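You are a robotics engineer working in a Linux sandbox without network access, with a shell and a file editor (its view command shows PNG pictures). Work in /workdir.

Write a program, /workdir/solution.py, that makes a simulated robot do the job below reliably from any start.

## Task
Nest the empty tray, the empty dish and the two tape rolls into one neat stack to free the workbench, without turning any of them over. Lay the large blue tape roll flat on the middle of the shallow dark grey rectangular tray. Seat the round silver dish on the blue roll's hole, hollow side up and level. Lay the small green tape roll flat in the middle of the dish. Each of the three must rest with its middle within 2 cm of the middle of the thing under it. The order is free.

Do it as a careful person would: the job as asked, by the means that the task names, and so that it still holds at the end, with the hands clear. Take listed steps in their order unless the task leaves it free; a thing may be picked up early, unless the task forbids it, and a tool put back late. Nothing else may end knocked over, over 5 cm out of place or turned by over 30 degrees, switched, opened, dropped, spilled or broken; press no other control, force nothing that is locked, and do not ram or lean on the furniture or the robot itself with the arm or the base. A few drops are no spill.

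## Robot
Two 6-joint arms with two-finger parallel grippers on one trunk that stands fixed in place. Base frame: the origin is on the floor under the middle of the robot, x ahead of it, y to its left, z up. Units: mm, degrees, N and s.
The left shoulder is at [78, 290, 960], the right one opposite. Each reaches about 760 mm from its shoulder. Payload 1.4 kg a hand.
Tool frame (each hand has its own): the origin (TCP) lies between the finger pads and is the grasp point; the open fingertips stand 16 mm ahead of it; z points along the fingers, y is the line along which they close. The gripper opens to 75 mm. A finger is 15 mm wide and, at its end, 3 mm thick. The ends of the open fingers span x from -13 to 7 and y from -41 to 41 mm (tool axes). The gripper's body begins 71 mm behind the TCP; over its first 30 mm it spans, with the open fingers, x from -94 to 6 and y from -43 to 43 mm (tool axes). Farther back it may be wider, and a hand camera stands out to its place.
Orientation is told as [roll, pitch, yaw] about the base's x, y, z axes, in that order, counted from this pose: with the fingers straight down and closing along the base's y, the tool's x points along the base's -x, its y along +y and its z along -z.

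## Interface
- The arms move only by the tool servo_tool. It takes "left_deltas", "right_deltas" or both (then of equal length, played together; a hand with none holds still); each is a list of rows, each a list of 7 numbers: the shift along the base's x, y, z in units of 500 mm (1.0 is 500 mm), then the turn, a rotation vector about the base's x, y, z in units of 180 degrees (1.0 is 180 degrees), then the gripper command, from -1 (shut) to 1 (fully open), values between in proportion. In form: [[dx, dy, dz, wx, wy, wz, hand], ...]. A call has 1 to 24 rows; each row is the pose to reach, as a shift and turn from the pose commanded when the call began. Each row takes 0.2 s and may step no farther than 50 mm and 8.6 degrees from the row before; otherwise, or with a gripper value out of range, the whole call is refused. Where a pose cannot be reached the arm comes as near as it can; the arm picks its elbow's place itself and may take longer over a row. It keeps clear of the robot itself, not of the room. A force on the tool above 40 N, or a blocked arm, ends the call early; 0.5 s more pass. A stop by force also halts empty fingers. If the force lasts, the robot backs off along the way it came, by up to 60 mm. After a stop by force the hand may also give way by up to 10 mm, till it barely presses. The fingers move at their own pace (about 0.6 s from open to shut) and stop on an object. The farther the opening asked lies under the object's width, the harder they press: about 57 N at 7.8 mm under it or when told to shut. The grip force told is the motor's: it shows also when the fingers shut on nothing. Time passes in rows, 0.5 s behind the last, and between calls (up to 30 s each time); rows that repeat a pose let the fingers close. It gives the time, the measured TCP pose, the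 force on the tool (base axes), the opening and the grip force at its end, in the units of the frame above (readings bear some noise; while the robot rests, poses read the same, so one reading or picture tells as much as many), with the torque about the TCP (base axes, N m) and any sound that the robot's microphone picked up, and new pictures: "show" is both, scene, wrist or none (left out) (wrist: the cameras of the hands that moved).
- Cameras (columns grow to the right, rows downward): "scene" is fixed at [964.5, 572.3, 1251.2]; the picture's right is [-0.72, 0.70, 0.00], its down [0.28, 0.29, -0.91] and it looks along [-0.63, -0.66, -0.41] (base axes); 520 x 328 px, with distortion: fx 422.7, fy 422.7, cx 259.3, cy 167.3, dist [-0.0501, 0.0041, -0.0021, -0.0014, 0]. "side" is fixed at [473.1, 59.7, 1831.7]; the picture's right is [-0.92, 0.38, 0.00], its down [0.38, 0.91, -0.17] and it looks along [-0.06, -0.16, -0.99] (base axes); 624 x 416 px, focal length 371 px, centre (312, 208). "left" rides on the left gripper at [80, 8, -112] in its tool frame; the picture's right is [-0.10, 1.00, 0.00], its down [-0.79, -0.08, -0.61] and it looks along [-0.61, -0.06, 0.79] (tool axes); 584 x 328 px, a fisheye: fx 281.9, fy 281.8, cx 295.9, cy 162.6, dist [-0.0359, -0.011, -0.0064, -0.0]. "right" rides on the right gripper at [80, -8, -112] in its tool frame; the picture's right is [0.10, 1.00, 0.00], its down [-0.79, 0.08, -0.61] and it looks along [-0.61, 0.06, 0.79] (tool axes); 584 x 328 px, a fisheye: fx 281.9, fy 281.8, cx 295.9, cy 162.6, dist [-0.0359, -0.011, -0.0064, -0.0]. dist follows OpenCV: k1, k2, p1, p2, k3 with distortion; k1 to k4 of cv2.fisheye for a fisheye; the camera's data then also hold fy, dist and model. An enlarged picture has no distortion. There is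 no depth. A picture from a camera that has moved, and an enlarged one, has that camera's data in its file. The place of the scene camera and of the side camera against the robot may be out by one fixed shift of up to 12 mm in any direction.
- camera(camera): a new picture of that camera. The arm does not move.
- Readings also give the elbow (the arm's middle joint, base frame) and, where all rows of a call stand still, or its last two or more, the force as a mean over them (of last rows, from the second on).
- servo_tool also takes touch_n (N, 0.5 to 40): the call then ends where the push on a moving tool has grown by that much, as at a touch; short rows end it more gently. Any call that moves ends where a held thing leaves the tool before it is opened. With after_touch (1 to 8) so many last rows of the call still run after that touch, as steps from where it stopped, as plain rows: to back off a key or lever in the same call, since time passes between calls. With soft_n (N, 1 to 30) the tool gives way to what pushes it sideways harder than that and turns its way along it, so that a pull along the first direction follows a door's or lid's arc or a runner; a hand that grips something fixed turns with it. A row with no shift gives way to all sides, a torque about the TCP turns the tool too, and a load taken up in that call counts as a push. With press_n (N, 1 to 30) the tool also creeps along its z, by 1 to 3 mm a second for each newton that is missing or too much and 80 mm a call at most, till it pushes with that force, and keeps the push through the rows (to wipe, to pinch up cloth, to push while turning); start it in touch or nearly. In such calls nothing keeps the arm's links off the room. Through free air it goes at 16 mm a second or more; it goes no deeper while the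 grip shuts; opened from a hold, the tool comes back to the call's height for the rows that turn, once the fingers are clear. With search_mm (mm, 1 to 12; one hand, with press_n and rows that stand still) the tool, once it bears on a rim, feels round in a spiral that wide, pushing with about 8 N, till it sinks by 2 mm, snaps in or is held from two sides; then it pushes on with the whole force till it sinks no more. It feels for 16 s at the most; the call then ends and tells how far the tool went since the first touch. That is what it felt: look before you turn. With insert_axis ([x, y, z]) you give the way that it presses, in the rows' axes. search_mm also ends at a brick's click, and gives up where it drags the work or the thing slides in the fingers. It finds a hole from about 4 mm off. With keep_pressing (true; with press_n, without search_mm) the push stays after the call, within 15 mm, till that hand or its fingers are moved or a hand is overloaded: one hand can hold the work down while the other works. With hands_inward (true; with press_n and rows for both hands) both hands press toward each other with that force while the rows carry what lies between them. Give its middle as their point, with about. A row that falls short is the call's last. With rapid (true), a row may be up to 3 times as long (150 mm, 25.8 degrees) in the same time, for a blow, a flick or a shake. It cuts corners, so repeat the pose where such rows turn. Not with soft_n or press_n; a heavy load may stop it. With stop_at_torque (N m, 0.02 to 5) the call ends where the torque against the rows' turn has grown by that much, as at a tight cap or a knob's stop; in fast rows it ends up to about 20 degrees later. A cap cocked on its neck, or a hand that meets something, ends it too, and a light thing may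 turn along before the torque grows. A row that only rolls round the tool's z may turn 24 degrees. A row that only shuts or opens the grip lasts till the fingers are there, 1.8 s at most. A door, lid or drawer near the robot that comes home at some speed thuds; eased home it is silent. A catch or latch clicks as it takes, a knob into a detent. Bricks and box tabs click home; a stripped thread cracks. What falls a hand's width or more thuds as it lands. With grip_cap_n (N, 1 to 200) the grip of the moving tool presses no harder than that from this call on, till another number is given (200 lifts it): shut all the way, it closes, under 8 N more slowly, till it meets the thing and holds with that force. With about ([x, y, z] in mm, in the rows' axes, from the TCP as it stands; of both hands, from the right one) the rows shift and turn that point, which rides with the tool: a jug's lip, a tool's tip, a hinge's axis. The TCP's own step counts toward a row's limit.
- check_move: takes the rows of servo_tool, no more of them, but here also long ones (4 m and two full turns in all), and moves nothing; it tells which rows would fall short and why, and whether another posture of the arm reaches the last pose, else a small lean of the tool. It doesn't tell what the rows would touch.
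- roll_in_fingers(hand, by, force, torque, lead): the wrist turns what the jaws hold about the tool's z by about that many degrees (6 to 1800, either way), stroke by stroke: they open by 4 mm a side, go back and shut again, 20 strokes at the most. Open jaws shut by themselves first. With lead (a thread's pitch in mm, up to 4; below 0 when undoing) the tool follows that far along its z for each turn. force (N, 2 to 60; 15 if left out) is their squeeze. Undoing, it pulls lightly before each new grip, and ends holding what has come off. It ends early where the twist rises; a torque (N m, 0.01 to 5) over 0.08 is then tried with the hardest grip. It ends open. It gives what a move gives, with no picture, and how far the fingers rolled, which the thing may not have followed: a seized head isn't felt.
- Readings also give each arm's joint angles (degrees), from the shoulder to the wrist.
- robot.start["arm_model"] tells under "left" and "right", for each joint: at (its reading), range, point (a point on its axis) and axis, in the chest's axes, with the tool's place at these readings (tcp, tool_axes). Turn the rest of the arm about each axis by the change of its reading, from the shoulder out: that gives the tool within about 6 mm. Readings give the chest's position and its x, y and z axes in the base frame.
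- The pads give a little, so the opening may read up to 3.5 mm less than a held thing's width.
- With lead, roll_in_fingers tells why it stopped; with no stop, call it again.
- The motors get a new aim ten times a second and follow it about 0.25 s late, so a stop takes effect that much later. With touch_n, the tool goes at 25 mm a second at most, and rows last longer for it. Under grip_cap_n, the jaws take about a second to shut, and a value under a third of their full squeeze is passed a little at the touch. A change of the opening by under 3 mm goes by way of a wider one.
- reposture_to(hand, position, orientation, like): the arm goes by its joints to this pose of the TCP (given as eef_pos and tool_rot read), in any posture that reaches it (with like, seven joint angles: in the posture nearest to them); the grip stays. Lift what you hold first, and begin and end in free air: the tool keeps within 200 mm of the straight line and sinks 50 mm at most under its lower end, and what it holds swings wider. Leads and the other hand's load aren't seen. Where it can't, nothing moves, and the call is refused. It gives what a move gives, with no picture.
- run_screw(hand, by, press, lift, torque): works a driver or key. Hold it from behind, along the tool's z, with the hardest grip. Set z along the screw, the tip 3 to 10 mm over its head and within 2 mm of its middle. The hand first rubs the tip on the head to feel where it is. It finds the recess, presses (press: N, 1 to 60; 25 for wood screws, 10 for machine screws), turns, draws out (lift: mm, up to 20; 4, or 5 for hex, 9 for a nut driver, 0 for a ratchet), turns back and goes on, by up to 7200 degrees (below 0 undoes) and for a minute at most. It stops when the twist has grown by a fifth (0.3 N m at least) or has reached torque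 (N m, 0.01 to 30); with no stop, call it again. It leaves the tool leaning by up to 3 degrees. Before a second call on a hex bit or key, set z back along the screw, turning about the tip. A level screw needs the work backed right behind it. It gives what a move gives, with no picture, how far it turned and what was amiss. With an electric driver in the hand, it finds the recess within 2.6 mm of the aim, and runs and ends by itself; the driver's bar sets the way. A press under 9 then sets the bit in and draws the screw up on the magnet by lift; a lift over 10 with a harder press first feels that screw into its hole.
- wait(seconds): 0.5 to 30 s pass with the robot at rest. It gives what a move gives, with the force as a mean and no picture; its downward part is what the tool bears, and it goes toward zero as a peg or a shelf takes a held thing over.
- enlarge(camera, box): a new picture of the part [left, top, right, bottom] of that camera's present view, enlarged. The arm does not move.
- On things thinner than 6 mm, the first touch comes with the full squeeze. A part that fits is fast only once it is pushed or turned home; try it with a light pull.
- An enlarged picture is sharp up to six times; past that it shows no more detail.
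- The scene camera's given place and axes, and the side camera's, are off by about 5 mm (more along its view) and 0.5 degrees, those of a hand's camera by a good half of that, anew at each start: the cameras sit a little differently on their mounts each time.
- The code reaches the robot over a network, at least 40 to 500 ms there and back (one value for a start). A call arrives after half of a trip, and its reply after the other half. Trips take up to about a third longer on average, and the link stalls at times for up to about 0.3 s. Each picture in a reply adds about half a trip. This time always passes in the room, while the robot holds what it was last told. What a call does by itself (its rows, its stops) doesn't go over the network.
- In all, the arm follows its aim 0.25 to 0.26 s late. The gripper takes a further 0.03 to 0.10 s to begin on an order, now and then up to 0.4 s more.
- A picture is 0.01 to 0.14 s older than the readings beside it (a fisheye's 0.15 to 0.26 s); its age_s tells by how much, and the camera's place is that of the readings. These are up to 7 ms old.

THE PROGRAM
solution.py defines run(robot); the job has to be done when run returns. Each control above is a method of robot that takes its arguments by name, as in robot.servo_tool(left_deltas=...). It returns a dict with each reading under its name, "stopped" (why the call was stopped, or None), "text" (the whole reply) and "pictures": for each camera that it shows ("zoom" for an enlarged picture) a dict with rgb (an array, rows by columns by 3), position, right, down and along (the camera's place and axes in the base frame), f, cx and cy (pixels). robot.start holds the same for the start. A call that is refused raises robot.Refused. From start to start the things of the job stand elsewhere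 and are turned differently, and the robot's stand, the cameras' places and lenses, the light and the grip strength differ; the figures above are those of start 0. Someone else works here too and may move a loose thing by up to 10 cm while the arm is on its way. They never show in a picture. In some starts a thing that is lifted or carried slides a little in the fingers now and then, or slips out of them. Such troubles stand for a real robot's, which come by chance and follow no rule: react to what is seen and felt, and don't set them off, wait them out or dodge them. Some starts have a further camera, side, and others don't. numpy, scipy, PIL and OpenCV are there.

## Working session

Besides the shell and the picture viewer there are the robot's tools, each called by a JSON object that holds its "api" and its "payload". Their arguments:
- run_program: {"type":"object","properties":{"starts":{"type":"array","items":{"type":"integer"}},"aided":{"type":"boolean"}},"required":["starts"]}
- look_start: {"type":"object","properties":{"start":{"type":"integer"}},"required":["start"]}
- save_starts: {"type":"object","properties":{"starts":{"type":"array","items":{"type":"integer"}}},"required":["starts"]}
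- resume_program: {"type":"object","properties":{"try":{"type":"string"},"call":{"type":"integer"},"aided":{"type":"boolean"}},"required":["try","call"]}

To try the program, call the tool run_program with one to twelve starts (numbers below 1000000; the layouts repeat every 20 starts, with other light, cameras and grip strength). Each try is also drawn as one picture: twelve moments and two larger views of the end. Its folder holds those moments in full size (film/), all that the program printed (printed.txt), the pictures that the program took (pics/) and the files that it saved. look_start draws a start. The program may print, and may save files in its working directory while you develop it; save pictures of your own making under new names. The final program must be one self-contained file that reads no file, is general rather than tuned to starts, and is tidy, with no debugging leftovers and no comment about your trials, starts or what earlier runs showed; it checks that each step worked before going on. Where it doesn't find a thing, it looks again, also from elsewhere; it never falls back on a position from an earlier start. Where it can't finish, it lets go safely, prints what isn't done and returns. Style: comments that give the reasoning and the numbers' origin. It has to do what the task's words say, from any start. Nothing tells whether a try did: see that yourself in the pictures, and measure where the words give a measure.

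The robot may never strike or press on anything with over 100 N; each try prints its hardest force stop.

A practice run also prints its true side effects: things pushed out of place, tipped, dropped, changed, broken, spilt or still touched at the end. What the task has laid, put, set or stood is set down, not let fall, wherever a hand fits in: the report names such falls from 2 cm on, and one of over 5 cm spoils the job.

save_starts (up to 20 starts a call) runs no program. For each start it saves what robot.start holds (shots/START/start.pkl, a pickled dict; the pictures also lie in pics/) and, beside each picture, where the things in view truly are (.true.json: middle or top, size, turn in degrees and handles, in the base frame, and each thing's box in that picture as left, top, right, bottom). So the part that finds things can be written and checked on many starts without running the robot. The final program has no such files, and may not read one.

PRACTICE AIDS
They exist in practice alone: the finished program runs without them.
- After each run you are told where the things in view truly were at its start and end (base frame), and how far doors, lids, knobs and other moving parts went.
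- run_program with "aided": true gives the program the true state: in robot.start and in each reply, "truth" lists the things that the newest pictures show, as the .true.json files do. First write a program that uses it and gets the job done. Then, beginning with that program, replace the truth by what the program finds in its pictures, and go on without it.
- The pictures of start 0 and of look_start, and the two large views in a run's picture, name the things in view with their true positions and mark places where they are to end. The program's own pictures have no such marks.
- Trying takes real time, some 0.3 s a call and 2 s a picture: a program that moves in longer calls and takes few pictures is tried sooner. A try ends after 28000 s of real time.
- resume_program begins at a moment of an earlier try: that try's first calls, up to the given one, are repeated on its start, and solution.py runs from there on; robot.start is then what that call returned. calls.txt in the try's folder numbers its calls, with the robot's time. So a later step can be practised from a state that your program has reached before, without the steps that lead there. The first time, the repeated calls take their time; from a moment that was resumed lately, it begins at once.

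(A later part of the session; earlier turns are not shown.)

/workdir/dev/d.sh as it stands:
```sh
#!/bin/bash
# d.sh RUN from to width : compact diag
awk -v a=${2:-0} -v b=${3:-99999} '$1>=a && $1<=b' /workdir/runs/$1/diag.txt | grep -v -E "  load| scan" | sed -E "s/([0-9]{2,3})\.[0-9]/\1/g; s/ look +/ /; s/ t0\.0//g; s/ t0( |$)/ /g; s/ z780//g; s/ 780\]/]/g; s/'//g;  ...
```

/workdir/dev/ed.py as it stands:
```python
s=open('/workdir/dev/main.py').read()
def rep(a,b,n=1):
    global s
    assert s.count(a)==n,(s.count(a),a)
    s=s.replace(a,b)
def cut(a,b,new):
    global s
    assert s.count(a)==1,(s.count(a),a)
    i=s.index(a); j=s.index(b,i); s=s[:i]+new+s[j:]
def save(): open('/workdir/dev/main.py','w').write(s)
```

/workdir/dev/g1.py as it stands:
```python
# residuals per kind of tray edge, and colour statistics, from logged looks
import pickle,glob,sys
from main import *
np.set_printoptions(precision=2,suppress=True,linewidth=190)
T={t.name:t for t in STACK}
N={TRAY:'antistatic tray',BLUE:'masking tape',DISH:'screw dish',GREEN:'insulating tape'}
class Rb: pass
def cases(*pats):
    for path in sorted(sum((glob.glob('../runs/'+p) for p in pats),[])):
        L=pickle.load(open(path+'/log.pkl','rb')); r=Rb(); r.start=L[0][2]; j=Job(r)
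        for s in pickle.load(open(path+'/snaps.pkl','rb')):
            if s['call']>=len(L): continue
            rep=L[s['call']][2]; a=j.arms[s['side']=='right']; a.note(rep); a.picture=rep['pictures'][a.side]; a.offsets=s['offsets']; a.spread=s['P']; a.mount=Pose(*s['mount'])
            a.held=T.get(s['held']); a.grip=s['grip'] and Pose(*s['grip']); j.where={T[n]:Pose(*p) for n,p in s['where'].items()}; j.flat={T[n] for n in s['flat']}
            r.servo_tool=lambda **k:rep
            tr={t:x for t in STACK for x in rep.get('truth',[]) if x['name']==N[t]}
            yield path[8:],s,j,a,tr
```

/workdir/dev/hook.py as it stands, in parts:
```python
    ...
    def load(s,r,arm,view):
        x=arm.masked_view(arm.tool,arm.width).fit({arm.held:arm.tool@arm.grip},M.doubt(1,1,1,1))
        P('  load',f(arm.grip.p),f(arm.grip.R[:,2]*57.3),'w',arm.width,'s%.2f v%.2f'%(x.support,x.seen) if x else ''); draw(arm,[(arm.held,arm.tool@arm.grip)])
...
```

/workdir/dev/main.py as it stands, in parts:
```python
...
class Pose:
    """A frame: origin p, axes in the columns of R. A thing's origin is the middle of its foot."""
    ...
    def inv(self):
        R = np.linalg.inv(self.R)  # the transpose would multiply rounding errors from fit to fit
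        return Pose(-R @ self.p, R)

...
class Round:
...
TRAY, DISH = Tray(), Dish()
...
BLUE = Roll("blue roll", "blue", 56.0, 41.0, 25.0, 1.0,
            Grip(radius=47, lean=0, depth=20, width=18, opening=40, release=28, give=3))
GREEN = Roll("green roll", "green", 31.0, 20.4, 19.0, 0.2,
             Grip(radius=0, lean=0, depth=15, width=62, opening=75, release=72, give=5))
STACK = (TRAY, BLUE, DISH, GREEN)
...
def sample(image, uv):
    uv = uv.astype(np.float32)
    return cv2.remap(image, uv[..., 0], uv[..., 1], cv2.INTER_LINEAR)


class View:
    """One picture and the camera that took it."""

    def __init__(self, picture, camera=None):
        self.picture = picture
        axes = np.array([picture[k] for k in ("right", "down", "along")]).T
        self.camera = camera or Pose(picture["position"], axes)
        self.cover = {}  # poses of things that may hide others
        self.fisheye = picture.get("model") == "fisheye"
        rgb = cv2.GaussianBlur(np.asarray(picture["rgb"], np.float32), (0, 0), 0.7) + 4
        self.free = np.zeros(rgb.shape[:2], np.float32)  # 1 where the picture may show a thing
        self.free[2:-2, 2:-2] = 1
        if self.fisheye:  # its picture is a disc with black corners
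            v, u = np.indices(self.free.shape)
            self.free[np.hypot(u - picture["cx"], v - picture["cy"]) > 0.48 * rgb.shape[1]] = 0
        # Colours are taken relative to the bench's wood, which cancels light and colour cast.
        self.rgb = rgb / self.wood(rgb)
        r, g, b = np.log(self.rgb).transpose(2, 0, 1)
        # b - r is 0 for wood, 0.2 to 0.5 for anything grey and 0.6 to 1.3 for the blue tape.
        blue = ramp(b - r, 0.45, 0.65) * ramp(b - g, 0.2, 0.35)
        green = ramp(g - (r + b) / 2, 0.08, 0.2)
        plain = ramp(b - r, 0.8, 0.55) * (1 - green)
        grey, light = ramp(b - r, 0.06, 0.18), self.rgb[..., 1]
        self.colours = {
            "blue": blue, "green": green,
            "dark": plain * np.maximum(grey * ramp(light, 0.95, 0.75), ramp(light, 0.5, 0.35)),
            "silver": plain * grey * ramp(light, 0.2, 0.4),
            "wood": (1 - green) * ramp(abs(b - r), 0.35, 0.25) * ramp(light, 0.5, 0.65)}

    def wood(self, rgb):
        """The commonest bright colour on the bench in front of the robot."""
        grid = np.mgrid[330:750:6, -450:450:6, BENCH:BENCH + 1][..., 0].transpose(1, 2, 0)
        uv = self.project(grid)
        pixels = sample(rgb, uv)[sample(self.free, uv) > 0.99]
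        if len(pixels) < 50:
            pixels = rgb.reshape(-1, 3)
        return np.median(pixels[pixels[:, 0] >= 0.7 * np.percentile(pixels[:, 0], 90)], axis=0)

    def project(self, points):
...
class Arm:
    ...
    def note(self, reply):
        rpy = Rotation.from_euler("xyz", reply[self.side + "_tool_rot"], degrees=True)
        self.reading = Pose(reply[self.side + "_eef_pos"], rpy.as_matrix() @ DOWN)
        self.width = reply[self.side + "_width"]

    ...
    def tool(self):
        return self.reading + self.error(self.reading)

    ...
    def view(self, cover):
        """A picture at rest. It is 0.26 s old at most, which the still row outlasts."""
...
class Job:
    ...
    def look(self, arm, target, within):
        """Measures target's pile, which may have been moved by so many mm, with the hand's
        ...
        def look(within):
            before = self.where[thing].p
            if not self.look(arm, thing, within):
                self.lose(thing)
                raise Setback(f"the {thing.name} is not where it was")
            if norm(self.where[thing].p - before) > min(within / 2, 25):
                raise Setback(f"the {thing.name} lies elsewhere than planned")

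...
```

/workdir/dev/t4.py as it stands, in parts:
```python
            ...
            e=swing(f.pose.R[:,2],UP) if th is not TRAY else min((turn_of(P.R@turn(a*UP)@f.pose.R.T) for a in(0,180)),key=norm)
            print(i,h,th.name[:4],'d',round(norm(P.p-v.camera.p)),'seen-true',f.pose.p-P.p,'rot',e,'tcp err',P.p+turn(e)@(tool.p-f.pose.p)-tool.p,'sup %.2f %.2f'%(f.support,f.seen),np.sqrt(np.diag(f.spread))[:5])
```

{"api": "run_program", "payload": {"starts": [32,212,25,35], "aided": true}}

```text
start 32: the program ran to its end; ended at 209 s after 137 calls; force stops 0; side effects: none; picture: runs/027_start32/film.png
truly, at the start (base frame, mm): masking tape middle [654.0, -200.0, 792.0], turned 77.0 degrees; antistatic tray middle [694.0, 34.0, 788.0], turned -96.0 degrees; screw dish middle [555.0, 204.0, 794.0], turned -19.0 degrees; insulating tape middle [439.0, 44.0, 789.0], turned 105.0 degrees
truly, at the end (base frame, mm): masking tape middle [692.0, 35.0, 798.0], turned 63.0 degrees; antistatic tray middle [694.0, 34.0, 788.0], turned -96.0 degrees; screw dish middle [695.0, 33.0, 825.0], turned 31.0 degrees; insulating tape middle [694.0, 35.0, 826.0], turned 81.0 degrees
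truly, parts that move: bench socket switch turns from -12 (shut) to 12 (open) degrees: -12 at the start, -12 to -12 on the way, -12 at the end; spare plug latch turns from 0 (shut) to 14 (open) degrees: -0 at the start, -0 to -0 on the way, -0 at the end; six-pin plug latch turns from 0 (shut) to 14 (open) degrees: -0 at the start, -0 to -0 on the way, -0 at the end; power supply switch turns from -12 (shut) to 12 (open) degrees: -12 at the start, -12 to -12 on the way, -12 at the end
The stack is complete.

start 212: the program ran to its end; ended at 236 s after 159 calls; force stops 0; side effects: none; picture: runs/027_start212/film.png
truly, at the start (base frame, mm): masking tape middle [654.0, -200.0, 792.0], turned 77.0 degrees; antistatic tray middle [694.0, 34.0, 788.0], turned -96.0 degrees; screw dish middle [555.0, 204.0, 794.0], turned -19.0 degrees; insulating tape middle [439.0, 44.0, 789.0], turned 105.0 degrees
truly, at the end (base frame, mm): masking tape middle [695.0, 32.0, 798.0], turned 47.0 degrees; antistatic tray middle [694.0, 34.0, 788.0], turned -96.0 degrees; screw dish middle [697.0, 34.0, 825.0], turned 31.0 degrees; insulating tape middle [692.0, 35.0, 826.0], turned 81.0 degrees
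truly, parts that move: power supply switch turns from -12 (shut) to 12 (open) degrees: -12 at the start, -12 to -12 on the way, -12 at the end; bench socket switch turns from -12 (shut) to 12 (open) degrees: -12 at the start, -12 to -12 on the way, -12 at the end; spare plug latch turns from 0 (shut) to 14 (open) degrees: -0 at the start, -0 to -0 on the way, -0 at the end; six-pin plug latch turns from 0 (shut) to 14 (open) degrees: -0 at the start, -0 to -0 on the way, -0 at the end
Looking again: the green roll is not where it was
The stack is complete.

start 25: the program ran to its end; ended at 150 s after 105 calls; force stops 0; side effects: none; picture: runs/027_start25/film.png
truly, at the start (base frame, mm): masking tape middle [599.0, -122.0, 792.0], turned -60.0 degrees; antistatic tray middle [386.0, 100.0, 788.0], turned 72.0 degrees; screw dish middle [384.0, 416.0, 794.0], turned 118.0 degrees; insulating tape middle [420.0, -45.0, 789.0], turned 22.0 degrees; six-pin plug middle [560.0, -440.0, 785.0], turned -90.0 degrees; two-pin plug middle [561.0, -456.0, 785.0], turned -90.0 degrees; spare eight-pin plug middle [558.0, -346.0, 785.0], turned -90.0 degrees; usb stick middle [555.0, -565.0, 784.0], turned -160.0 degrees; spare plug lead middle [591.0, -390.0, 784.0]; spare plug lead middle [594.0, -388.0, 783.0]; mains lead middle [661.0, 257.0, 790.0]; spare plug lead middle [596.0, -387.0, 782.0]; spare plug lead middle [598.0, -385.0, 782.0]; wall plug middle [610.0, 470.0, 835.0], turned -90.0 degrees
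truly, at the end (base frame, mm): masking tape middle [388.0, 101.0, 798.0], turned -73.0 degrees; antistatic tray middle [386.0, 100.0, 788.0], turned 72.0 degrees; screw dish middle [387.0, 101.0, 825.0], turned 100.0 degrees; insulating tape middle [385.0, 100.0, 826.0], turned 30.0 degrees; six-pin plug middle [560.0, -440.0, 785.0], turned -90.0 degrees; two-pin plug middle [561.0, -456.0, 785.0], turned -90.0 degrees; spare eight-pin plug middle [558.0, -346.0, 785.0], turned -90.0 degrees; usb stick middle [555.0, -565.0, 784.0], turned -160.0 degrees; wall plug middle [610.0, 470.0, 835.0], turned -90.0 degrees; spare plug lead middle [591.0, -390.0, 784.0]; spare plug lead middle [594.0, -388.0, 783.0]; spare plug lead middle [596.0, -387.0, 782.0]; spare plug lead middle [598.0, -385.0, 782.0]
truly, parts that move: power supply switch turns from -12 (shut) to 12 (open) degrees: -12 at the start, -12 to -12 on the way, -12 at the end; bench socket switch turns from -12 (shut) to 12 (open) degrees: -12 at the start, -12 to -12 on the way, -12 at the end; spare plug latch turns from 0 (shut) to 14 (open) degrees: -0 at the start, -0 to -0 on the way, -0 at the end
Looking again: the dish lies elsewhere than planned
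The stack is complete.

start 35: the program ran to its end; ended at 587 s after 377 calls; force stops 0; side effects: none; picture: runs/027_start35/film.png
truly, at the start (base frame, mm): masking tape middle [498.0, -162.0, 792.0], turned -124.0 degrees; antistatic tray middle [366.0, 54.0, 788.0], turned -104.0 degrees; screw dish middle [373.0, 267.0, 794.0], turned 32.0 degrees; insulating tape middle [369.0, -153.0, 789.0], turned -92.0 degrees; six-pin plug latch middle [562.0, -490.0, 792.0], turned to -0.0 degrees (shut 0.0, open 14.0); six-pin plug middle [560.0, -490.0, 785.0], turned -90.0 degrees; two-pin plug middle [561.0, -506.0, 785.0], turned -90.0 degrees; spare eight-pin plug middle [558.0, -396.0, 785.0], turned -90.0 degrees; usb stick middle [555.0, -615.0, 784.0], turned -160.0 degrees; spare plug lead middle [591.0, -440.0, 784.0]; spare plug lead middle [594.0, -438.0, 783.0]; spare plug lead middle [596.0, -437.0, 782.0]; spare plug lead middle [598.0, -435.0, 782.0]; mains lead middle [661.0, 207.0, 790.0]; wall plug middle [610.0, 420.0, 835.0], turned -90.0 degrees
truly, at the end (base frame, mm): masking tape middle [366.0, 57.0, 798.0], turned -54.0 degrees; antistatic tray middle [366.0, 54.0, 788.0], turned -104.0 degrees; screw dish middle [365.0, 56.0, 825.0], turned 38.0 degrees; insulating tape middle [366.0, 56.0, 826.0], turned -107.0 degrees; six-pin plug latch middle [562.0, -490.0, 792.0], turned to -0.0 degrees (shut 0.0, open 14.0); spare eight-pin plug middle [558.0, -396.0, 785.0], turned -90.0 degrees; six-pin plug middle [560.0, -490.0, 785.0], turned -90.0 degrees; two-pin plug middle [561.0, -506.0, 785.0], turned -90.0 degrees; spare plug lead middle [591.0, -440.0, 784.0]; spare plug lead middle [594.0,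 -438.0, 783.0]; spare plug lead middle [596.0, -437.0, 782.0]; spare plug lead middle [598.0, -435.0, 782.0]; usb stick middle [555.0, -615.0, 784.0], turned -160.0 degrees
truly, parts that move: six-pin plug latch turns from 0 (shut) to 14 (open) degrees: -0 at the start, -0 to -0 on the way, -0 at the end; spare plug latch turns from 0 (shut) to 14 (open) degrees: -0 at the start, -0 to -0 on the way, -0 at the end; power supply switch turns from -12 (shut) to 12 (open) degrees: -12 at the start, -12 to -12 on the way, -12 at the end
Looking again: the blue roll is not where it was
Looking again: the green roll lies elsewhere than planned
Looking again: the dish is not seen where it was
Looking again: the dish is not where it was
Looking again: the dish is not where it was
Looking again: the dish is not where it was
Looking again: the green roll would not go down on the dish
Looking again: the green roll would not go down on the dish
Looking again: the green roll would not go down on the dish
The stack is complete.
```

```bash
cd /workdir/dev && ./d.sh 027_start35 | awk '$1>=75' | cut -c1-190
```

```text
78 l F de[2.5 -0.1 -0.3 0.6] t+b+d:88/125/0.8 t+b:89/26/0.6 d:90/93/0.4 | di [361 43 813] t0.5 T[365 55] z811 
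78 SHIFT green roll right cost 0.3 [0.0 -20 0.0] head 0 None
81 r F de[0.9 -0.1 0.1 0.1] g:95/77/0.3 | gr [418 -86] T[416 -78] 
81 SETBACK the green roll lies elsewhere than planned
82 SHIFT green roll right cost 0.5 [0.0 -20 0.0] head 88 None
84 r F de[-1.5 -0.2 -0.2 -0.1] g:92/100/0.8 | gr [416 -88] T[416 -78] 
88 r C de[0.3 -0.1 -0.1 0.1] g:92/100/0.5 | gr [416 -90] T[416 -78] 
92 r C de[0.2 0.0 -0.1 0.0] g:91/95/0.3 | gr [416 -89] T[416 -78] 
97 r F de[-3.3 0.1 0.1 -1.3] t+b+d:66/153/0.9 | di [374 32 811] T[365 55] z811 | H gr [247 34 851] t0.5 T[240 56] z850 t1
102 r C NO de[-0.3 -0.0 -0.0 0.0] t+b+d:- | di [374 32 811] T[365 55] z811 | H gr [374 32 845] t0.3 T[370 51] z845 
104 r F NO de[-0.6 -0.1 -0.2 1.3] t+b+d:56/145/0.6 | di [373 36 811] T[365 55] z811 | H gr [261 30 853] t0.1 T[255 52] z853 
106 r F NO de[1.0 0.1 -0.0 -0.2] t+b+d:48/181/0.5 | di [375 35 811] T[365 55] z811 | H gr [231 -21 884] t0.4 T[224 0.0] z883 
108 r F NO de[-0.0 -0.0 0.0 0.2] t+b+d:47/138/0.1 | di [380 34 811] T[365 55] z811 | H gr [180 33 875] t0.3 T[170 58] z873 
110 r F NO de[1.2 0.2 0.0 -0.2] t+b+d:62/104/0.4 | di [372 39 811] T[365 55] z811 | H gr [300 -42 875] t0.1 T[296 -23] z875 
110 SETBACK the dish is not seen where it was
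122 let go [-0.4 -20 87] strain 0.00 trim [-2.8 -1.2 -10] F [2.8, 2.4, 4.1]
126 r F de[0.0 0.0 0.0 0.0] g:96/100/0.2 | gr [420 -84 779] t0.7 T[418 -73] 
128 r F NO de[-2.4 -0.3 0.4 -0.3] t+b+d:50/110/0.6 | di [369 38 811] T[365 55] z811 
128 SETBACK the dish is not where it was
130 found dish [369 34 813] 64/100/0.5 T[365 55] z811 
130 survey [369 38 811] {di: [369 34 813]T[365 55] z811 t0}
132 r F NO de[2.7 0.2 -0.2 0.3] t+b+d:- t+b:97/27/1.3 d:- | di [373 34 813] t0.2 T[365 55] z811 
132 SETBACK the dish is not where it was
134 found dish [371 34 817] 56/100/1.2 T[365 55] z811 
134 survey [373 34 813] {di: [371 34 817]T[365 55] z811 t0}
136 r F NO de[0.7 0.1 -0.0 0.0] t+b+d:54/116/0.8 t+b:100/26/0.4 d:- | di [370 35 817] t0.5 T[365 55] z811 
136 SETBACK the dish is not where it was
138 found dish [370 36 814] 79/100/0.8 T[365 55] z811 
138 survey [370 35 817] {di: [370 36 814]t1T[365 55] z811 t0}
140 r F de[0.2 0.0 -0.0 -0.0] t+b+d:87/114/0.5 t+b:97/26/0.0 d:73/86/0.1 | di [370 37 815] t0.9 T[365 55] z811 
140 SHIFT green roll right cost 0.5 [0.0 -20 0.0] head 88 None
142 r F de[-0.2 -0.2 0.0 -0.1] g:92/100/0.4 | gr [419 -85] T[418 -73] 
146 r C de[0.2 -0.1 -0.0 -0.0] g:91/100/0.2 | gr [418 -84] T[418 -73] 
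150 r C de[-0.0 -0.1 -0.0 -0.0] g:94/97/0.2 | gr [417 -83] T[418 -73] 
155 r F de[-2.8 -0.5 0.4 -0.1] t+b+d:95/140/1.6 | di [372 33 811] T[365 55] z811 | H gr [257 36 853] t0.1 T[251 58] z852 
160 r C NO de[1.7 0.2 -0.2 -0.1] t+b+d:51/108/0.8 | di [367 38 811] T[365 55] z811 | H gr [371 33 845] t0.2 T[368 51] z844 
162 r F NO de[0.0 -0.1 0.1 0.1] t+b+d:- | di [367 38 811] T[365 55] z811 | H gr [253 33 851] t0.6 T[245 56] z849 t1
164 r F de[-0.5 -0.1 0.0 0.2] t+b+d:71/185/0.2 | di [373 31 811] T[365 55] z811 | H gr [226 -17 885] t0.2 T[219 5.0] z884 
169 r C NO de[0.9 0.2 -0.1 -0.1] t+b+d:49/110/0.5 | di [368 38 811] T[365 55] z811 | H gr [372 31 845] t0.2 T[368 50] z843 
171 r F NO de[-2.5 -0.4 0.3 0.1] t+b+d:54/141/1.3 | di [371 32 811] T[365 55] z811 | H gr [253 34 849] t0.7 T[247 56] z849 t1
173 r F NO de[1.5 0.2 -0.2 0.1] t+b+d:61/190/1.0 | di [373 31 811] T[365 55] z811 | H gr [226 -17 887] t0.7 T[218 5.0] z887 t1
175 r F NO de[0.3 0.1 0.0 0.0] t+b+d:49/124/0.3 | di [379 31 811] T[365 55] z811 | H gr [174 35 876] t0.6 T[162 61] z873 
177 r F de[0.5 0.1 -0.2 -0.0] t+b+d:88/111/0.5 | di [370 35 811] T[365 55] z811 | H gr [294 -38 876] t0.2 T[290 -19] z876 
182 r C NO de[0.2 0.0 -0.1 -0.0] t+b+d:50/106/0.3 | di [369 37 811] T[365 55] z811 | H gr [370 35 845] t0.2 T[366 55] z843 
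184 r F de[-2.3 -0.4 0.2 0.0] t+b+d:91/140/1.1 | di [372 33 811] T[365 55] z811 | H gr [255 34 852] t0.5 T[249 56] z852 
189 r C NO de[-0.7 -0.1 0.2 -0.1] t+b+d:62/108/0.6 | di [369 37 811] T[365 55] z811 | H gr [371 32 843] t0.4 T[367 51] z843 
189 SETBACK the green roll would not go down on the dish
201 let go [-0.1 -20 88] strain 0.00 trim [-1.1 -2.9 -8.6] F [1.1, 0.8, 4.0]
205 r F de[0.1 0.0 -0.1 -0.0] g:96/100/0.3 | gr [425 -92 777] t0.5 T[425 -79] 
205 SHIFT green roll right cost 0.5 [0.0 -20 0.0] head 88 None
207 r F de[2.7 0.3 -0.5 0.1] g:94/100/1.1 | gr [425 -91] T[425 -79] 
211 r C de[-0.4 -0.0 -0.0 0.1] g:94/100/0.3 | gr [425 -90] T[425 -79] 
215 r C de[0.0 0.0 0.0 0.1] g:93/93/0.2 | gr [424 -90] T[425 -79] 
220 r F de[-2.3 -0.5 0.3 0.2] t+b+d:93/139/1.3 | di [372 33 811] T[365 55] z811 | H gr [257 32 849] t0.9 T[250 55] z847 t1
224 r C NO de[-0.2 0.0 0.0 0.0] t+b+d:- | di [372 33 811] T[365 55] z811 | H gr [372 34 842] t0.3 T[368 54] z841 t1
226 r F de[-0.2 -0.1 0.1 -0.1] t+b+d:62/136/0.4 | di [372 33 811] T[365 55] z811 | H gr [261 33 850] t0.4 T[255 55] z850 t1
232 r C NO de[2.3 0.3 -0.2 -0.1] t+b+d:45/104/1.1 | di [368 38 811] T[365 55] z811 | H gr [372 32 847] t0.2 T[369 51] z844 
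234 r F de[-1.8 -0.3 0.1 0.1] t+b+d:69/142/0.9 | di [371 33 811] T[365 55] z811 | H gr [254 32 845] t0.6 T[248 55] z844 t1
239 r C NO de[-0.9 -0.1 0.2 -0.1] t+b+d:57/103/0.5 | di [369 35 811] T[365 55] z811 | H gr [371 32 843] t0.3 T[367 52] z843 
241 r F NO de[0.2 -0.0 -0.1 0.1] t+b+d:58/141/0.2 | di [372 32 811] T[365 55] z811 | H gr [257 34 846] t0.3 T[250 56] z846 
243 r F de[1.9 0.3 -0.2 -0.0] t+b+d:92/183/1.2 | di [373 32 811] T[365 55] z811 | H gr [226 -21 879] t0.4 T[219 1.0] z879 
248 r C NO de[0.1 0.1 -0.0 0.0] t+b+d:- | di [373 32 811] T[365 55] z811 | H gr [372 32 844] t0.2 T[369 51] z842 
248 SETBACK the green roll would not go down on the dish
259 let go [0.7 -19 87] strain 0.00 trim [-2.2 -2.5 -9.1] F [5.0, 1.9, 3.2]
263 r F de[0.0 0.0 0.0 0.0] g:97/95/0.2 | gr [422 -92 779] t0.1 T[422 -80] 
263 SHIFT green roll right cost 0.5 [0.0 -20 0.0] head 88 None
265 r F de[1.1 0.1 -0.3 0.0] g:94/100/0.4 | gr [422 -92] T[422 -80] 
269 r C de[0.0 0.0 -0.1 0.0] g:93/100/0.2 | gr [421 -90] T[422 -80] 
273 r C de[0.0 0.0 -0.0 0.0] g:91/95/0.2 | gr [420 -90] T[422 -80] 
278 r F NO de[-1.9 -0.3 0.4 -0.3] t+b+d:53/139/1.1 | di [371 33 811] T[365 55] z811 | H gr [259 28 843] t0.6 T[253 51] z841 
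280 r F de[1.2 0.1 -0.2 0.1] t+b+d:95/179/0.8 | di [372 32 811] T[365 55] z811 | H gr [232 -21 873] t1.0 T[225 1.0] z872 t1
284 r C de[-0.9 -0.1 0.2 0.0] t+b+d:73/101/0.4 | di [369 36 811] T[365 55] z811 | H gr [372 32 842] t0.3 T[367 52] z841 
287 r C NO de[0.1 0.0 -0.0 0.1] t+b+d:58/91/0.1 | di [368 37 811] T[365 55] z811 | H gr [370 37 845] t0.3 T[367 55] z844 
289 r F de[-1.5 -0.2 0.1 0.2] t+b+d:77/140/0.5 | di [371 33 811] T[365 55] z811 | H gr [256 33 842] t0.2 T[250 55] z842 
293 r C NO de[-0.1 0.0 0.0 0.0] t+b+d:- | di [371 33 811] T[365 55] z811 | H gr [371 33 845] t0.2 T[367 52] z845 
295 r F NO de[-0.1 -0.0 0.0 -0.0] t+b+d:54/138/0.1 | di [371 32 811] T[365 55] z811 | H gr [258 31 844] t0.6 T[252 53] z844 t1
297 r F de[1.2 0.1 -0.1 -0.0] t+b+d:77/184/0.8 | di [372 32 811] T[365 55] z811 | H gr [228 -21 873] t0.2 T[222 0.0] z873 
301 r C NO de[1.3 0.1 -0.0 -0.0] t+b+d:46/106/0.5 | di [368 37 811] T[365 55] z811 | H gr [372 30 845] t0.2 T[368 49] z842 
303 r F NO de[-2.8 -0.5 0.3 0.1] t+b+d:52/134/1.1 | di [371 32 811] T[365 55] z811 | H gr [256 37 840] t0.2 T[250 59] z840 
305 r F NO de[1.2 0.2 -0.1 -0.0] t+b+d:60/182/0.8 | di [373 32 811] T[365 55] z811 | H gr [227 -19 871] t0.3 T[220 3.0] z871 t1
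307 r F NO de[-0.1 0.0 0.1 0.0] t+b+d:68/128/0.4 | di [378 30 811] T[365 55] z811 | H gr [173 33 862] t0.4 T[162 59] z858 t1
309 r F de[0.2 0.0 -0.1 -0.0] t+b+d:75/100/0.3 | di [369 34 811] T[365 55] z811 | H gr [294 -38 863] t1.0 T[290 -18] z863 t1
313 r C NO de[-0.0 0.0 0.1 0.1] t+b+d:64/94/0.4 | di [369 36 811] T[365 55] z811 | H gr [369 35 844] t0.3 T[365 54] z843 
313 SETBACK the green roll would not go down on the dish
325 let go [-0.1 -20 87] strain 0.00 trim [-2.5 -3.0 -10] F [1.7, 0.5, 4.3]
329 r F de[-0.1 -0.3 -0.2 -0.4] g:95/100/0.3 | gr [425 -92 779] t0.4 T[425 -80] 
329 SHIFT green roll right cost 0.5 [0.0 -20 0.0] head 88 None
331 r F de[1.0 0.1 -0.3 0.0] g:92/100/0.4 | gr [425 -92] T[425 -80] 
335 r C de[0.3 0.0 -0.1 0.0] g:95/100/0.3 | gr [424 -91] T[425 -80] 
339 r C de[-0.1 0.0 -0.0 0.0] g:91/91/0.2 | gr [424 -90] T[425 -80] 
344 r F NO de[-2.3 -0.5 0.3 0.1] t+b+d:60/141/1.3 | di [372 33 811] T[365 55] z811 | H gr [256 32 849] t1.5 T[249 55] z848 t2
346 r F de[1.8 0.2 -0.2 -0.2] t+b+d:89/188/1.2 | di [373 32 811] T[365 55] z811 | H gr [228 -17 881] t0.7 T[220 5.0] z880 t1
350 r C NO de[0.3 0.1 0.1 -0.0] t+b+d:69/108/0.4 | di [369 37 811] T[365 55] z811 | H gr [373 33 846] t0.4 T[369 52] z843 
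352 r F NO de[-2.0 -0.3 0.3 -0.0] t+b+d:51/133/1.0 | di [372 33 811] T[365 55] z811 | H gr [258 36 849] t0.4 T[251 58] z848 
354 r F NO de[1.0 0.2 -0.1 0.1] t+b+d:59/188/0.6 | di [372 32 811] T[365 55] z811 | H gr [226 -20 879] t0.1 T[219 2.0] z878 
356 r F NO de[-0.0 0.1 0.0 0.0] t+b+d:59/124/0.3 | di [378 31 811] T[365 55] z811 | H gr [176 34 871] t0.4 T[164 59] z868 
358 r F de[0.6 0.1 -0.2 0.0] t+b+d:95/108/0.6 | di [369 36 811] T[365 55] z811 | H gr [294 -37 871] t0.3 T[290 -18] z871 
362 r C de[-1.6 -0.1 0.2 0.1] t+b+d:77/100/0.6 | di [369 37 811] T[365 55] z811 | H gr [369 36 843] t0.1 T[365 55] z842 
372 let go [0.0 -21 88] strain 0.00 trim [-1.1 -3.3 -10] F [3.1, 2.9, 5.2]
376 r F de[-1.5 -0.1 0.2 -0.0] t+b+d+g:69/223/0.8 t+b+d:47/107/1.0 g:81/100/0.2 | gr [370 36 817] t0.6 T[366 56] z817 
377 cpu 101
```

```bash
cd /workdir/dev && cat ov.py; python3 ov.py ../runs/027_start35 155 162 171 184 128 160
```

```text
import cv2,numpy as np,sys,glob
sel=set(map(int,sys.argv[2:])); ims=[]
for f in sorted(glob.glob(sys.argv[1]+'/o[0-9]*.png')):
    i=int(f[-7:-4])
    if sel and i not in sel: continue
    o=cv2.imread(f); o=o if sel and len(sel)<=6 else cv2.resize(o,(365,205),interpolation=cv2.INTER_AREA); cv2.putText(o,str(i),(2,14),0,0.5,(0,255,255),1); ims.append(o)
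n=min(len(ims),3) if sel and len(sel)<=6 else 5
while len(ims)%n: ims.append(ims[0]*0)
cv2.imwrite('/workdir/dev/a.png',np.vstack([np.hstack(ims[r:r+n]) for r in range(0,len(ims),n)]))
```

View /workdir/dev/a.png

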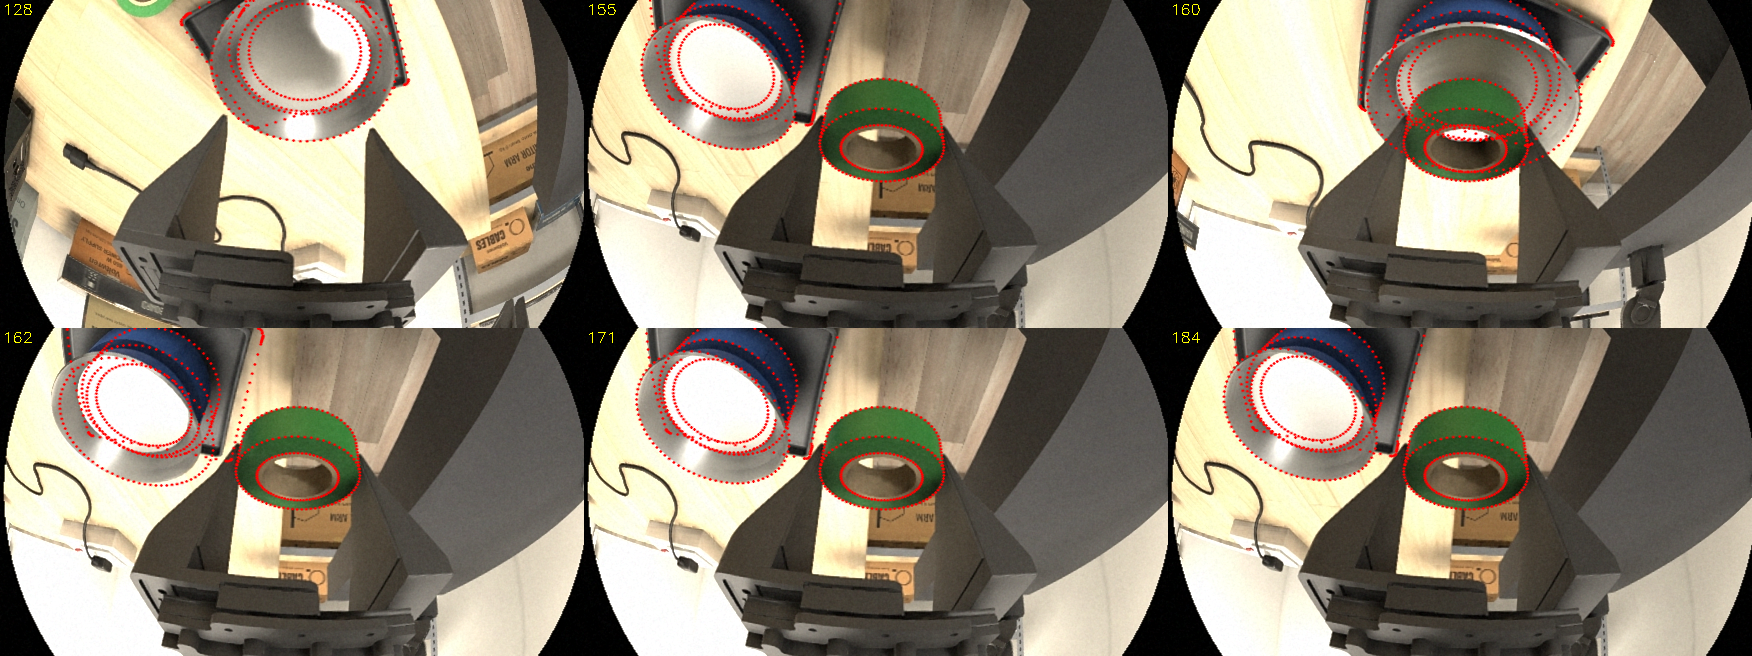

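```bash
cd /workdir/dev && cat rec.py; cat h1.py | head -70; ls ../runs/027_start35/ | head -5
```

```text
# development only: records every reply
import pickle, time
class Rec:
    def __init__(s, robot):
        s._r=robot; s.start=robot.start; s.Refused=robot.Refused; s.log=[('start',{},robot.start)]
    def __getattr__(s,n):
        f=getattr(s._r,n)
        def g(**k):
            r=f(**k); s.log.append((n,k,r)); return r
        return g
    def save(s): pickle.dump(s.log,open('log.pkl','wb'))
# true tool error per look, in joint space
from g1 import *
from hook import f
data=[]
for name,s,j,a,tr in cases(*sys.argv[1:]):
    t=T[s['target']]
    g={x:Pose([*v['centre'][:2],v['foot_top_z'][0]],turn(v['yaw']*UP)) for x,v in tr.items() if x is not a.held and not v.get('tilt') and v['foot_top_z'][0]>700}
    if t not in g or not s['fresh'] and not a.held: continue
    g={t:g[t]}|g
    a.error=a.error+np.r_[(g[t].p-j.where[t].p)[:2]*(norm(g[t].p-j.where[t].p)<40),0,0,0,0]
    v=a.masked_view(a.tool,a.width)
    if a.held: v.hide(a.tool@a.grip@a.held.corners())
    fit=best_of([v.fit(carried(g,t,g[t].moved(z*UP)),doubt(20,20,5,5),16) for z in(0,-12,12)]+[v.find(g,40,doubt(20,20,5,5))])
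    if not fit or fit.support<0.75: continue
    true=g[t]@fit.poses[t].inv()@a.tool; e=true-a.reading
    J,inv=a.jacobian(a.joints); k=[0,1,3,4,5,6]
    data.append((name,a.side,s['call'],a.held and a.held.name,a.joints,J,e,fit.spread,a.reading.p,a.reading.R,g[t].p))
    print(name[-7:],a.side[0],'%3d'%s['call'],a.held.name[0] if a.held else '-','q',a.joints[k].round().astype(int),'e',f(e),'dq',f(np.linalg.solve(J[:,k],e)),'sd%.1f'%fit.spread[5,5]**.5)
pickle.dump(data,open('h1_%s.pkl'%sys.argv[1][:3],'wb'))
calls.txt
diag.txt
film
film.png
log.pkl
```

```bash
cd /workdir/dev && cat > k1.py <<'E'
# replay of looks from snaps with the present main.py
import sys, glob, pickle, numpy as np, cv2, importlib, os
M=importlib.import_module(os.environ.get('MOD','main'))
globals().update({k:v for k,v in vars(M).items() if not k.startswith('__')})
T={t.name:t for t in STACK}
N={TRAY:'antistatic tray',BLUE:'masking tape',DISH:'screw dish',GREEN:'insulating tape'}
class R0:
    class Refused(Exception): pass
def cases(d,calls=None):
    log=pickle.load(open(d+'/log.pkl','rb')); snaps=pickle.load(open(d+'/snaps.pkl','rb'))
    r=R0(); r.start=log[0][2]; j=Job(r)
    for s in snaps:
        if calls and s['call'] not in calls or s['call']>=len(log) or 'offsets' not in s: continue
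        rep=log[s['call']][2]
        if s['side'] not in rep.get('pictures',{}) or rep['stopped']: continue
        a=j.arms[s['side']=='right']; a.note(rep); a.offsets=s['offsets']; a.spread=s['P']; a.mount=Pose(*s['mount']); a.mount_support=1
        a.held=T.get(s['held']); a.grip=s['grip'] and Pose(*s['grip']); a.picture=rep['pictures'][s['side']]
        a.send=lambda *x,rep=rep,**k:rep
        j.where={T[n]:Pose(*p) for n,p in s['where'].items()}; j.flat={T[n] for n in s['flat']}
        yield s,j,a,rep
if __name__=='__main__':
    rows=[]
    for s,j,a,rep in cases(sys.argv[1],set(map(int,sys.argv[2:]))):
        v=a.view(j.where); rgb=cv2.GaussianBlur(a.picture['rgb'].astype('f4'),(0,0),0.7)+4
        print(s['call'],'wood',v.wood(rgb).round()-4)
        g=lambda c:np.dstack([(v.colours[c]*255).astype('u1')]*3)
        rows.append(np.hstack([a.picture['rgb'][:,:,::-1],g('silver'),g('dark')]))
    cv2.imwrite('a.png',np.vstack(rows))
E
python3 k1.py ../runs/027_start35 128 160 171
```

```text
128 wood [254. 254. 204.]
160 wood [254. 254. 217.]
171 wood [254. 254. 219.]
```

View /workdir/dev/a.png

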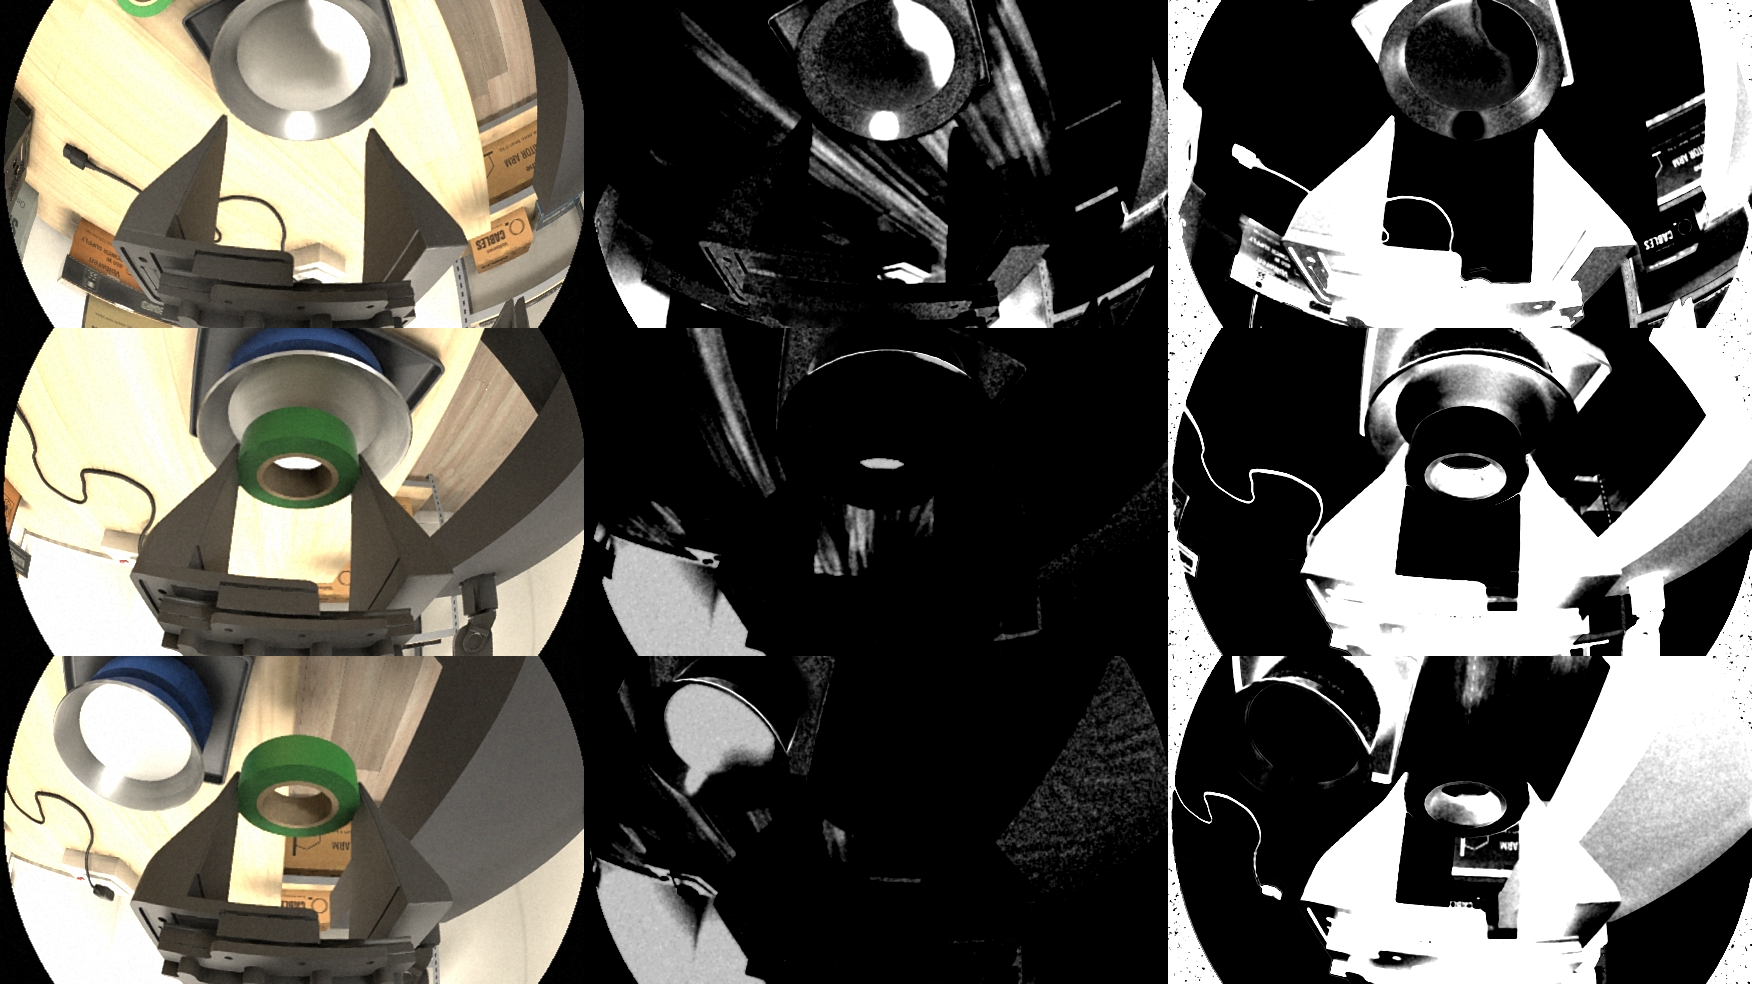

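```bash
cd /workdir/dev && nproc && cat > k2.py <<'E'
from k1 import *
from multiprocessing import Pool
def one(d):
    out=[]
    try:
      for s,j,a,rep in cases(d):
        v=a.view(j.where); rgb=cv2.GaussianBlur(a.picture['rgb'].astype('f4'),(0,0),0.7)+4
        v0=View(a.picture,v.camera); w=v0.wood(rgb)
        grid=np.mgrid[330:750:6,-450:450:6,BENCH:BENCH+1][...,0].transpose(1,2,0); uv=v0.project(grid)
        px=sample(rgb,uv)[sample(v0.free,uv)>0.99]
        if len(px)<50: continue
        br=px[px[:,0]>=0.7*np.percentile(px[:,0],90)]
        un=br[br[:,0]<254]
        q=np.percentile(np.log(un[:,0]/un[:,2]),[50,75,90]) if len(un)>10 else [np.nan]*3
        fg=np.median(rgb[(v.free==0)&(cv2.erode(v0.free,np.ones((9,9)))>0)],axis=0)
        dish=np.nan
        if DISH in j.where:
            p=j.where[DISH]@(56*Round.out+17*UP); uv=v.project(p[None]); k=sample(v.free,uv)>0.99
            c=sample(rgb,uv)[k]; c=c[c[:,0]<250]
            if len(c)>30 and s['target']=='dish': dish=np.median(np.log(c[:,0]/c[:,2]))
        out.append((d[8:],a.side,s['call'],*w,1-len(un)/len(br),*q,np.log(fg[0]/fg[2]),dish))
    except Exception as e: print(d,repr(e))
    return out
if __name__=='__main__':
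    ds=[os.path.dirname(f) for f in sorted(glob.glob('../runs/*/snaps.pkl')) if int(f[8:11])>=15]
    D=sum(Pool(6).map(one,ds),[]); pickle.dump(D,open('k2.pkl','wb'))
    import collections
    G=collections.defaultdict(list)
    for x in D: G[x[0][4:],x[1]].append(x[3:])
    rows=[]
    for k,v in G.items():
        v=np.array(v,float); rows.append((np.median(v[:,3]),k,len(v),np.median(v[:,:3],0).round(),np.log(v[:,0]/v[:,2]).min(),np.median(np.log(v[:,0]/v[:,2])),np.nanmedian(v[:,4:],0).round(2)))
    rows.sort(key=lambda r:-r[0])
    print(len(rows),'cams; clipped>0.5:',sum(r[0]>0.5 for r in rows))
    for r in rows[:26]+rows[30::10]: print('%.2f'%r[0],r[1],r[2],r[3],'%.2f %.2f'%r[4:6],r[6])
E
python3 -W ignore k2.py
```

```text
2
107 cams; clipped>0.5: 1
0.79 ('start35', 'right') 83 [258. 258. 212.] 0.07 0.20 [0.29 0.35 0.38 0.2  0.12]
0.10 ('start73', 'right') 4 [223. 207. 167.] 0.29 0.30 [0.3  0.32 0.33 0.22  nan]
0.06 ('start53', 'left') 14 [217. 193. 147.] 0.34 0.38 [0.4  0.41 0.43 0.27 0.11]
0.01 ('start84', 'left') 22 [197. 180. 138.] 0.31 0.34 [0.35 0.37 0.39 0.26 0.1 ]
0.00 ('start50', 'left') 23 [212. 182. 140.] 0.39 0.41 [0.41 0.43 0.45 0.3  0.16]
0.00 ('start208', 'left') 11 [196. 180. 147.] 0.27 0.29 [0.29 0.31 0.33 0.14 0.02]
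0.00 ('start71', 'left') 11 [181. 168. 137.] 0.26 0.28 [0.28 0.31 0.33 0.09 0.  ]
0.00 ('start1808', 'left') 8 [169. 159. 130.] 0.25 0.27 [ 0.27  0.29  0.31  0.06 -0.01]
0.00 ('start47', 'left') 20 [181. 173. 146.] 0.19 0.21 [ 0.22  0.24  0.26  0.05 -0.05]
0.00 ('start215', 'left') 9 [189. 176. 145.] 0.24 0.27 [0.28 0.3  0.31 0.08 0.  ]
0.00 ('start44', 'left') 8 [178. 165. 131.] 0.26 0.31 [0.32 0.35 0.37 0.12 0.1 ]
0.00 ('start209', 'left') 11 [205. 198. 165.] 0.22 0.23 [ 0.23  0.26  0.27  0.07 -0.03]
0.00 ('start49', 'left') 8 [206. 189. 154.] 0.29 0.30 [0.31 0.33 0.35 0.22 0.06]
0.00 ('start21', 'left') 6 [183. 166. 139.] 0.26 0.26 [ 0.26  0.29  0.3   0.1  -0.01]
0.00 ('start55', 'left') 7 [182. 163. 126.] 0.36 0.37 [0.37 0.4  0.41 0.25 0.09]
0.00 ('start68', 'left') 15 [174. 164. 131.] 0.24 0.28 [0.29 0.31 0.32 0.08 0.02]
0.00 ('start37', 'right') 6 [200. 184. 150.] 0.27 0.29 [0.28 0.33 0.35 0.18  nan]
0.00 ('start69', 'left') 5 [190. 168. 138.] 0.32 0.32 [0.32 0.34 0.36 0.3  0.07]
0.00 ('start61', 'left') 10 [174. 160. 132.] 0.23 0.28 [0.29 0.31 0.33 0.19 0.01]
0.00 ('start25', 'left') 30 [193. 165. 129.] 0.39 0.41 [0.41 0.43 0.45 0.26 0.14]
0.00 ('start17', 'left') 14 [170. 151. 116.] 0.36 0.38 [0.38 0.4  0.42 0.26 0.1 ]
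0.00 ('start17', 'right') 11 [190. 173. 137.] 0.30 0.33 [0.34 0.38 0.4  0.25  nan]
0.00 ('start20', 'left') 13 [175. 163. 142.] 0.19 0.22 [ 0.22  0.24  0.26  0.07 -0.06]
0.00 ('start20', 'right') 7 [167. 157. 137.] 0.20 0.22 [0.22 0.24 0.25 0.09  nan]
0.00 ('start21', 'right') 13 [199. 187. 163.] 0.17 0.19 [ 0.19  0.22  0.24  0.03 -0.08]
0.00 ('start22', 'left') 15 [193. 171. 131.] 0.34 0.40 [0.41 0.43 0.45 0.3  0.13]
0.00 ('start32', 'left') 84 [172. 153. 118.] 0.33 0.39 [0.38 0.41 0.42 0.26 0.13]
0.00 ('start51', 'right') 14 [150. 133. 103.] 0.35 0.38 [0.36 0.4  0.42 0.18 0.08]
0.00 ('start60', 'left') 80 [170. 160. 134.] 0.13 0.27 [0.33 0.37 0.39 0.19 0.09]
0.00 ('start66', 'right') 17 [197. 176. 143.] 0.28 0.33 [0.33 0.36 0.38 0.25 0.08]
0.00 ('start85', 'left') 11 [215. 188. 146.] 0.34 0.40 [0.4  0.42 0.44 0.3  0.14]
0.00 ('start67', 'left') 32 [173. 157. 118.] 0.37 0.39 [0.4  0.41 0.43 0.26 0.1 ]
0.00 ('start202', 'left') 18 [166. 161. 136.] 0.17 0.20 [ 0.21  0.23  0.24  0.04 -0.08]
0.00 ('start232', 'left') 20 [177. 156. 121.] 0.35 0.39 [0.38 0.4  0.42 0.27 0.13]
```

```bash
cd /workdir/dev && python3 - <<'E'
from ed import *
rep("""        self.rgb = rgb / self.wood(rgb)
        r, g, b = np.log(self.rgb).transpose(2, 0, 1)
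""","""        wood = self.wood(rgb)
        self.rgb = rgb / wood
        r, g, b = np.log(self.rgb).transpose(2, 0, 1)
        if wood[0] > 0.9 * self.WHITE:  # wood loses its red to overexposure first, and would pass for grey
            r, g = np.where((rgb[..., 0] > self.WHITE) & (rgb[..., 2] < self.WHITE), np.maximum((r, g), b), (r, g))
""")
rep("""    \"\"\"One picture and the camera that took it.\"\"\"
""","""    \"\"\"One picture and the camera that took it.\"\"\"
    WHITE = 254  # a channel above this is overexposed (4 is added to each, for the logarithm)
""")
rep("""        return np.median(pixels[pixels[:, 0] >= 0.7 * np.percentile(pixels[:, 0], 90)], axis=0)
""","""        bright = pixels[pixels[:, 0] >= 0.7 * np.percentile(pixels[:, 0], 90)]
        wood, true = np.median(bright, axis=0), bright[bright[:, 0] < self.WHITE]
        if wood[0] > self.WHITE and len(true):  # overexposed: its darker grain still shows the hue
            wood = np.maximum(wood, wood[2] * np.percentile(true / true[:, 2:], 85, axis=0))
        return wood
""")
save()
E
cat > k3.py <<'E'
# replay looks, optionally overexposed: k3.py RED dirs...
from k1 import *
from multiprocessing import Pool
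red=float(sys.argv[1])
def one(d):
    out=[]; gain={}
    for s,j,a,rep in cases(d):
        if red:
            if a.side not in gain:
                v=View(a.picture); gain[a.side]=red/(v.wood(a.picture['rgb'].astype('f4'))[0])
            rep['pictures'][a.side]=dict(a.picture,rgb=np.clip(a.picture['rgb']*gain[a.side],0,255).astype('u1'))
        t=T[s['target']]; fits=[]; loc=Job.locate
        j.locate=lambda *x,**k:(fits.append(loc(j,*x,**k)),fits[-1])[1]
        try: ok=j.look(a,t,130 if s['fresh'] else 30)
        except Setback as e: ok=None
        out.append((d[8:],s['call'],t.name,ok,fits[0].support if fits and fits[0] else 0,a.tool.inv()@j.where[t].p))
    return out
if __name__=='__main__':
    D=sum(Pool(2).map(one,sys.argv[2:]),[])
    pickle.dump(D,open('k3_%s_%d.pkl'%(M.__name__,red),'wb'))
    for n in T:
        x=[r for r in D if r[2]==n]
        if x: print(M.__name__,red,n,len(x),'fail',sum(not r[3] for r in x),'noload',sum(r[3] is None for r in x),'support',np.percentile([r[4] for r in x],[0,5,50]).round(2))
E
export OMP_NUM_THREADS=1 OPENBLAS_NUM_THREADS=1; time MOD=main_v9 python3 k3.py 0 ../runs/027_start35; MOD=main python3 k3.py 0 ../runs/027_start35; python3 k1.py ../runs/027_start35 128 160 171
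```

```text
main_v9 0.0 tray 3 fail 0 noload 0 support [0.97 0.97 1.  ]
main_v9 0.0 blue roll 10 fail 1 noload 0 support [0.   0.35 0.9 ]
main_v9 0.0 dish 57 fail 35 noload 0 support [0.  0.  0.6]
main_v9 0.0 green roll 21 fail 0 noload 0 support [0.7  0.91 0.94]
main 0.0 tray 3 fail 0 noload 0 support [0.97 0.97 1.  ]
main 0.0 blue roll 10 fail 1 noload 0 support [0.   0.35 0.9 ]
main 0.0 dish 57 fail 0 noload 0 support [0.75 0.77 0.84]
main 0.0 green roll 21 fail 0 noload 0 support [0.92 0.92 0.94]
128 wood [309. 270. 204.]
160 wood [311. 279. 217.]
171 wood [305. 277. 219.]
real	1m5.335s
user	1m4.706s
sys	0m0.466s
```

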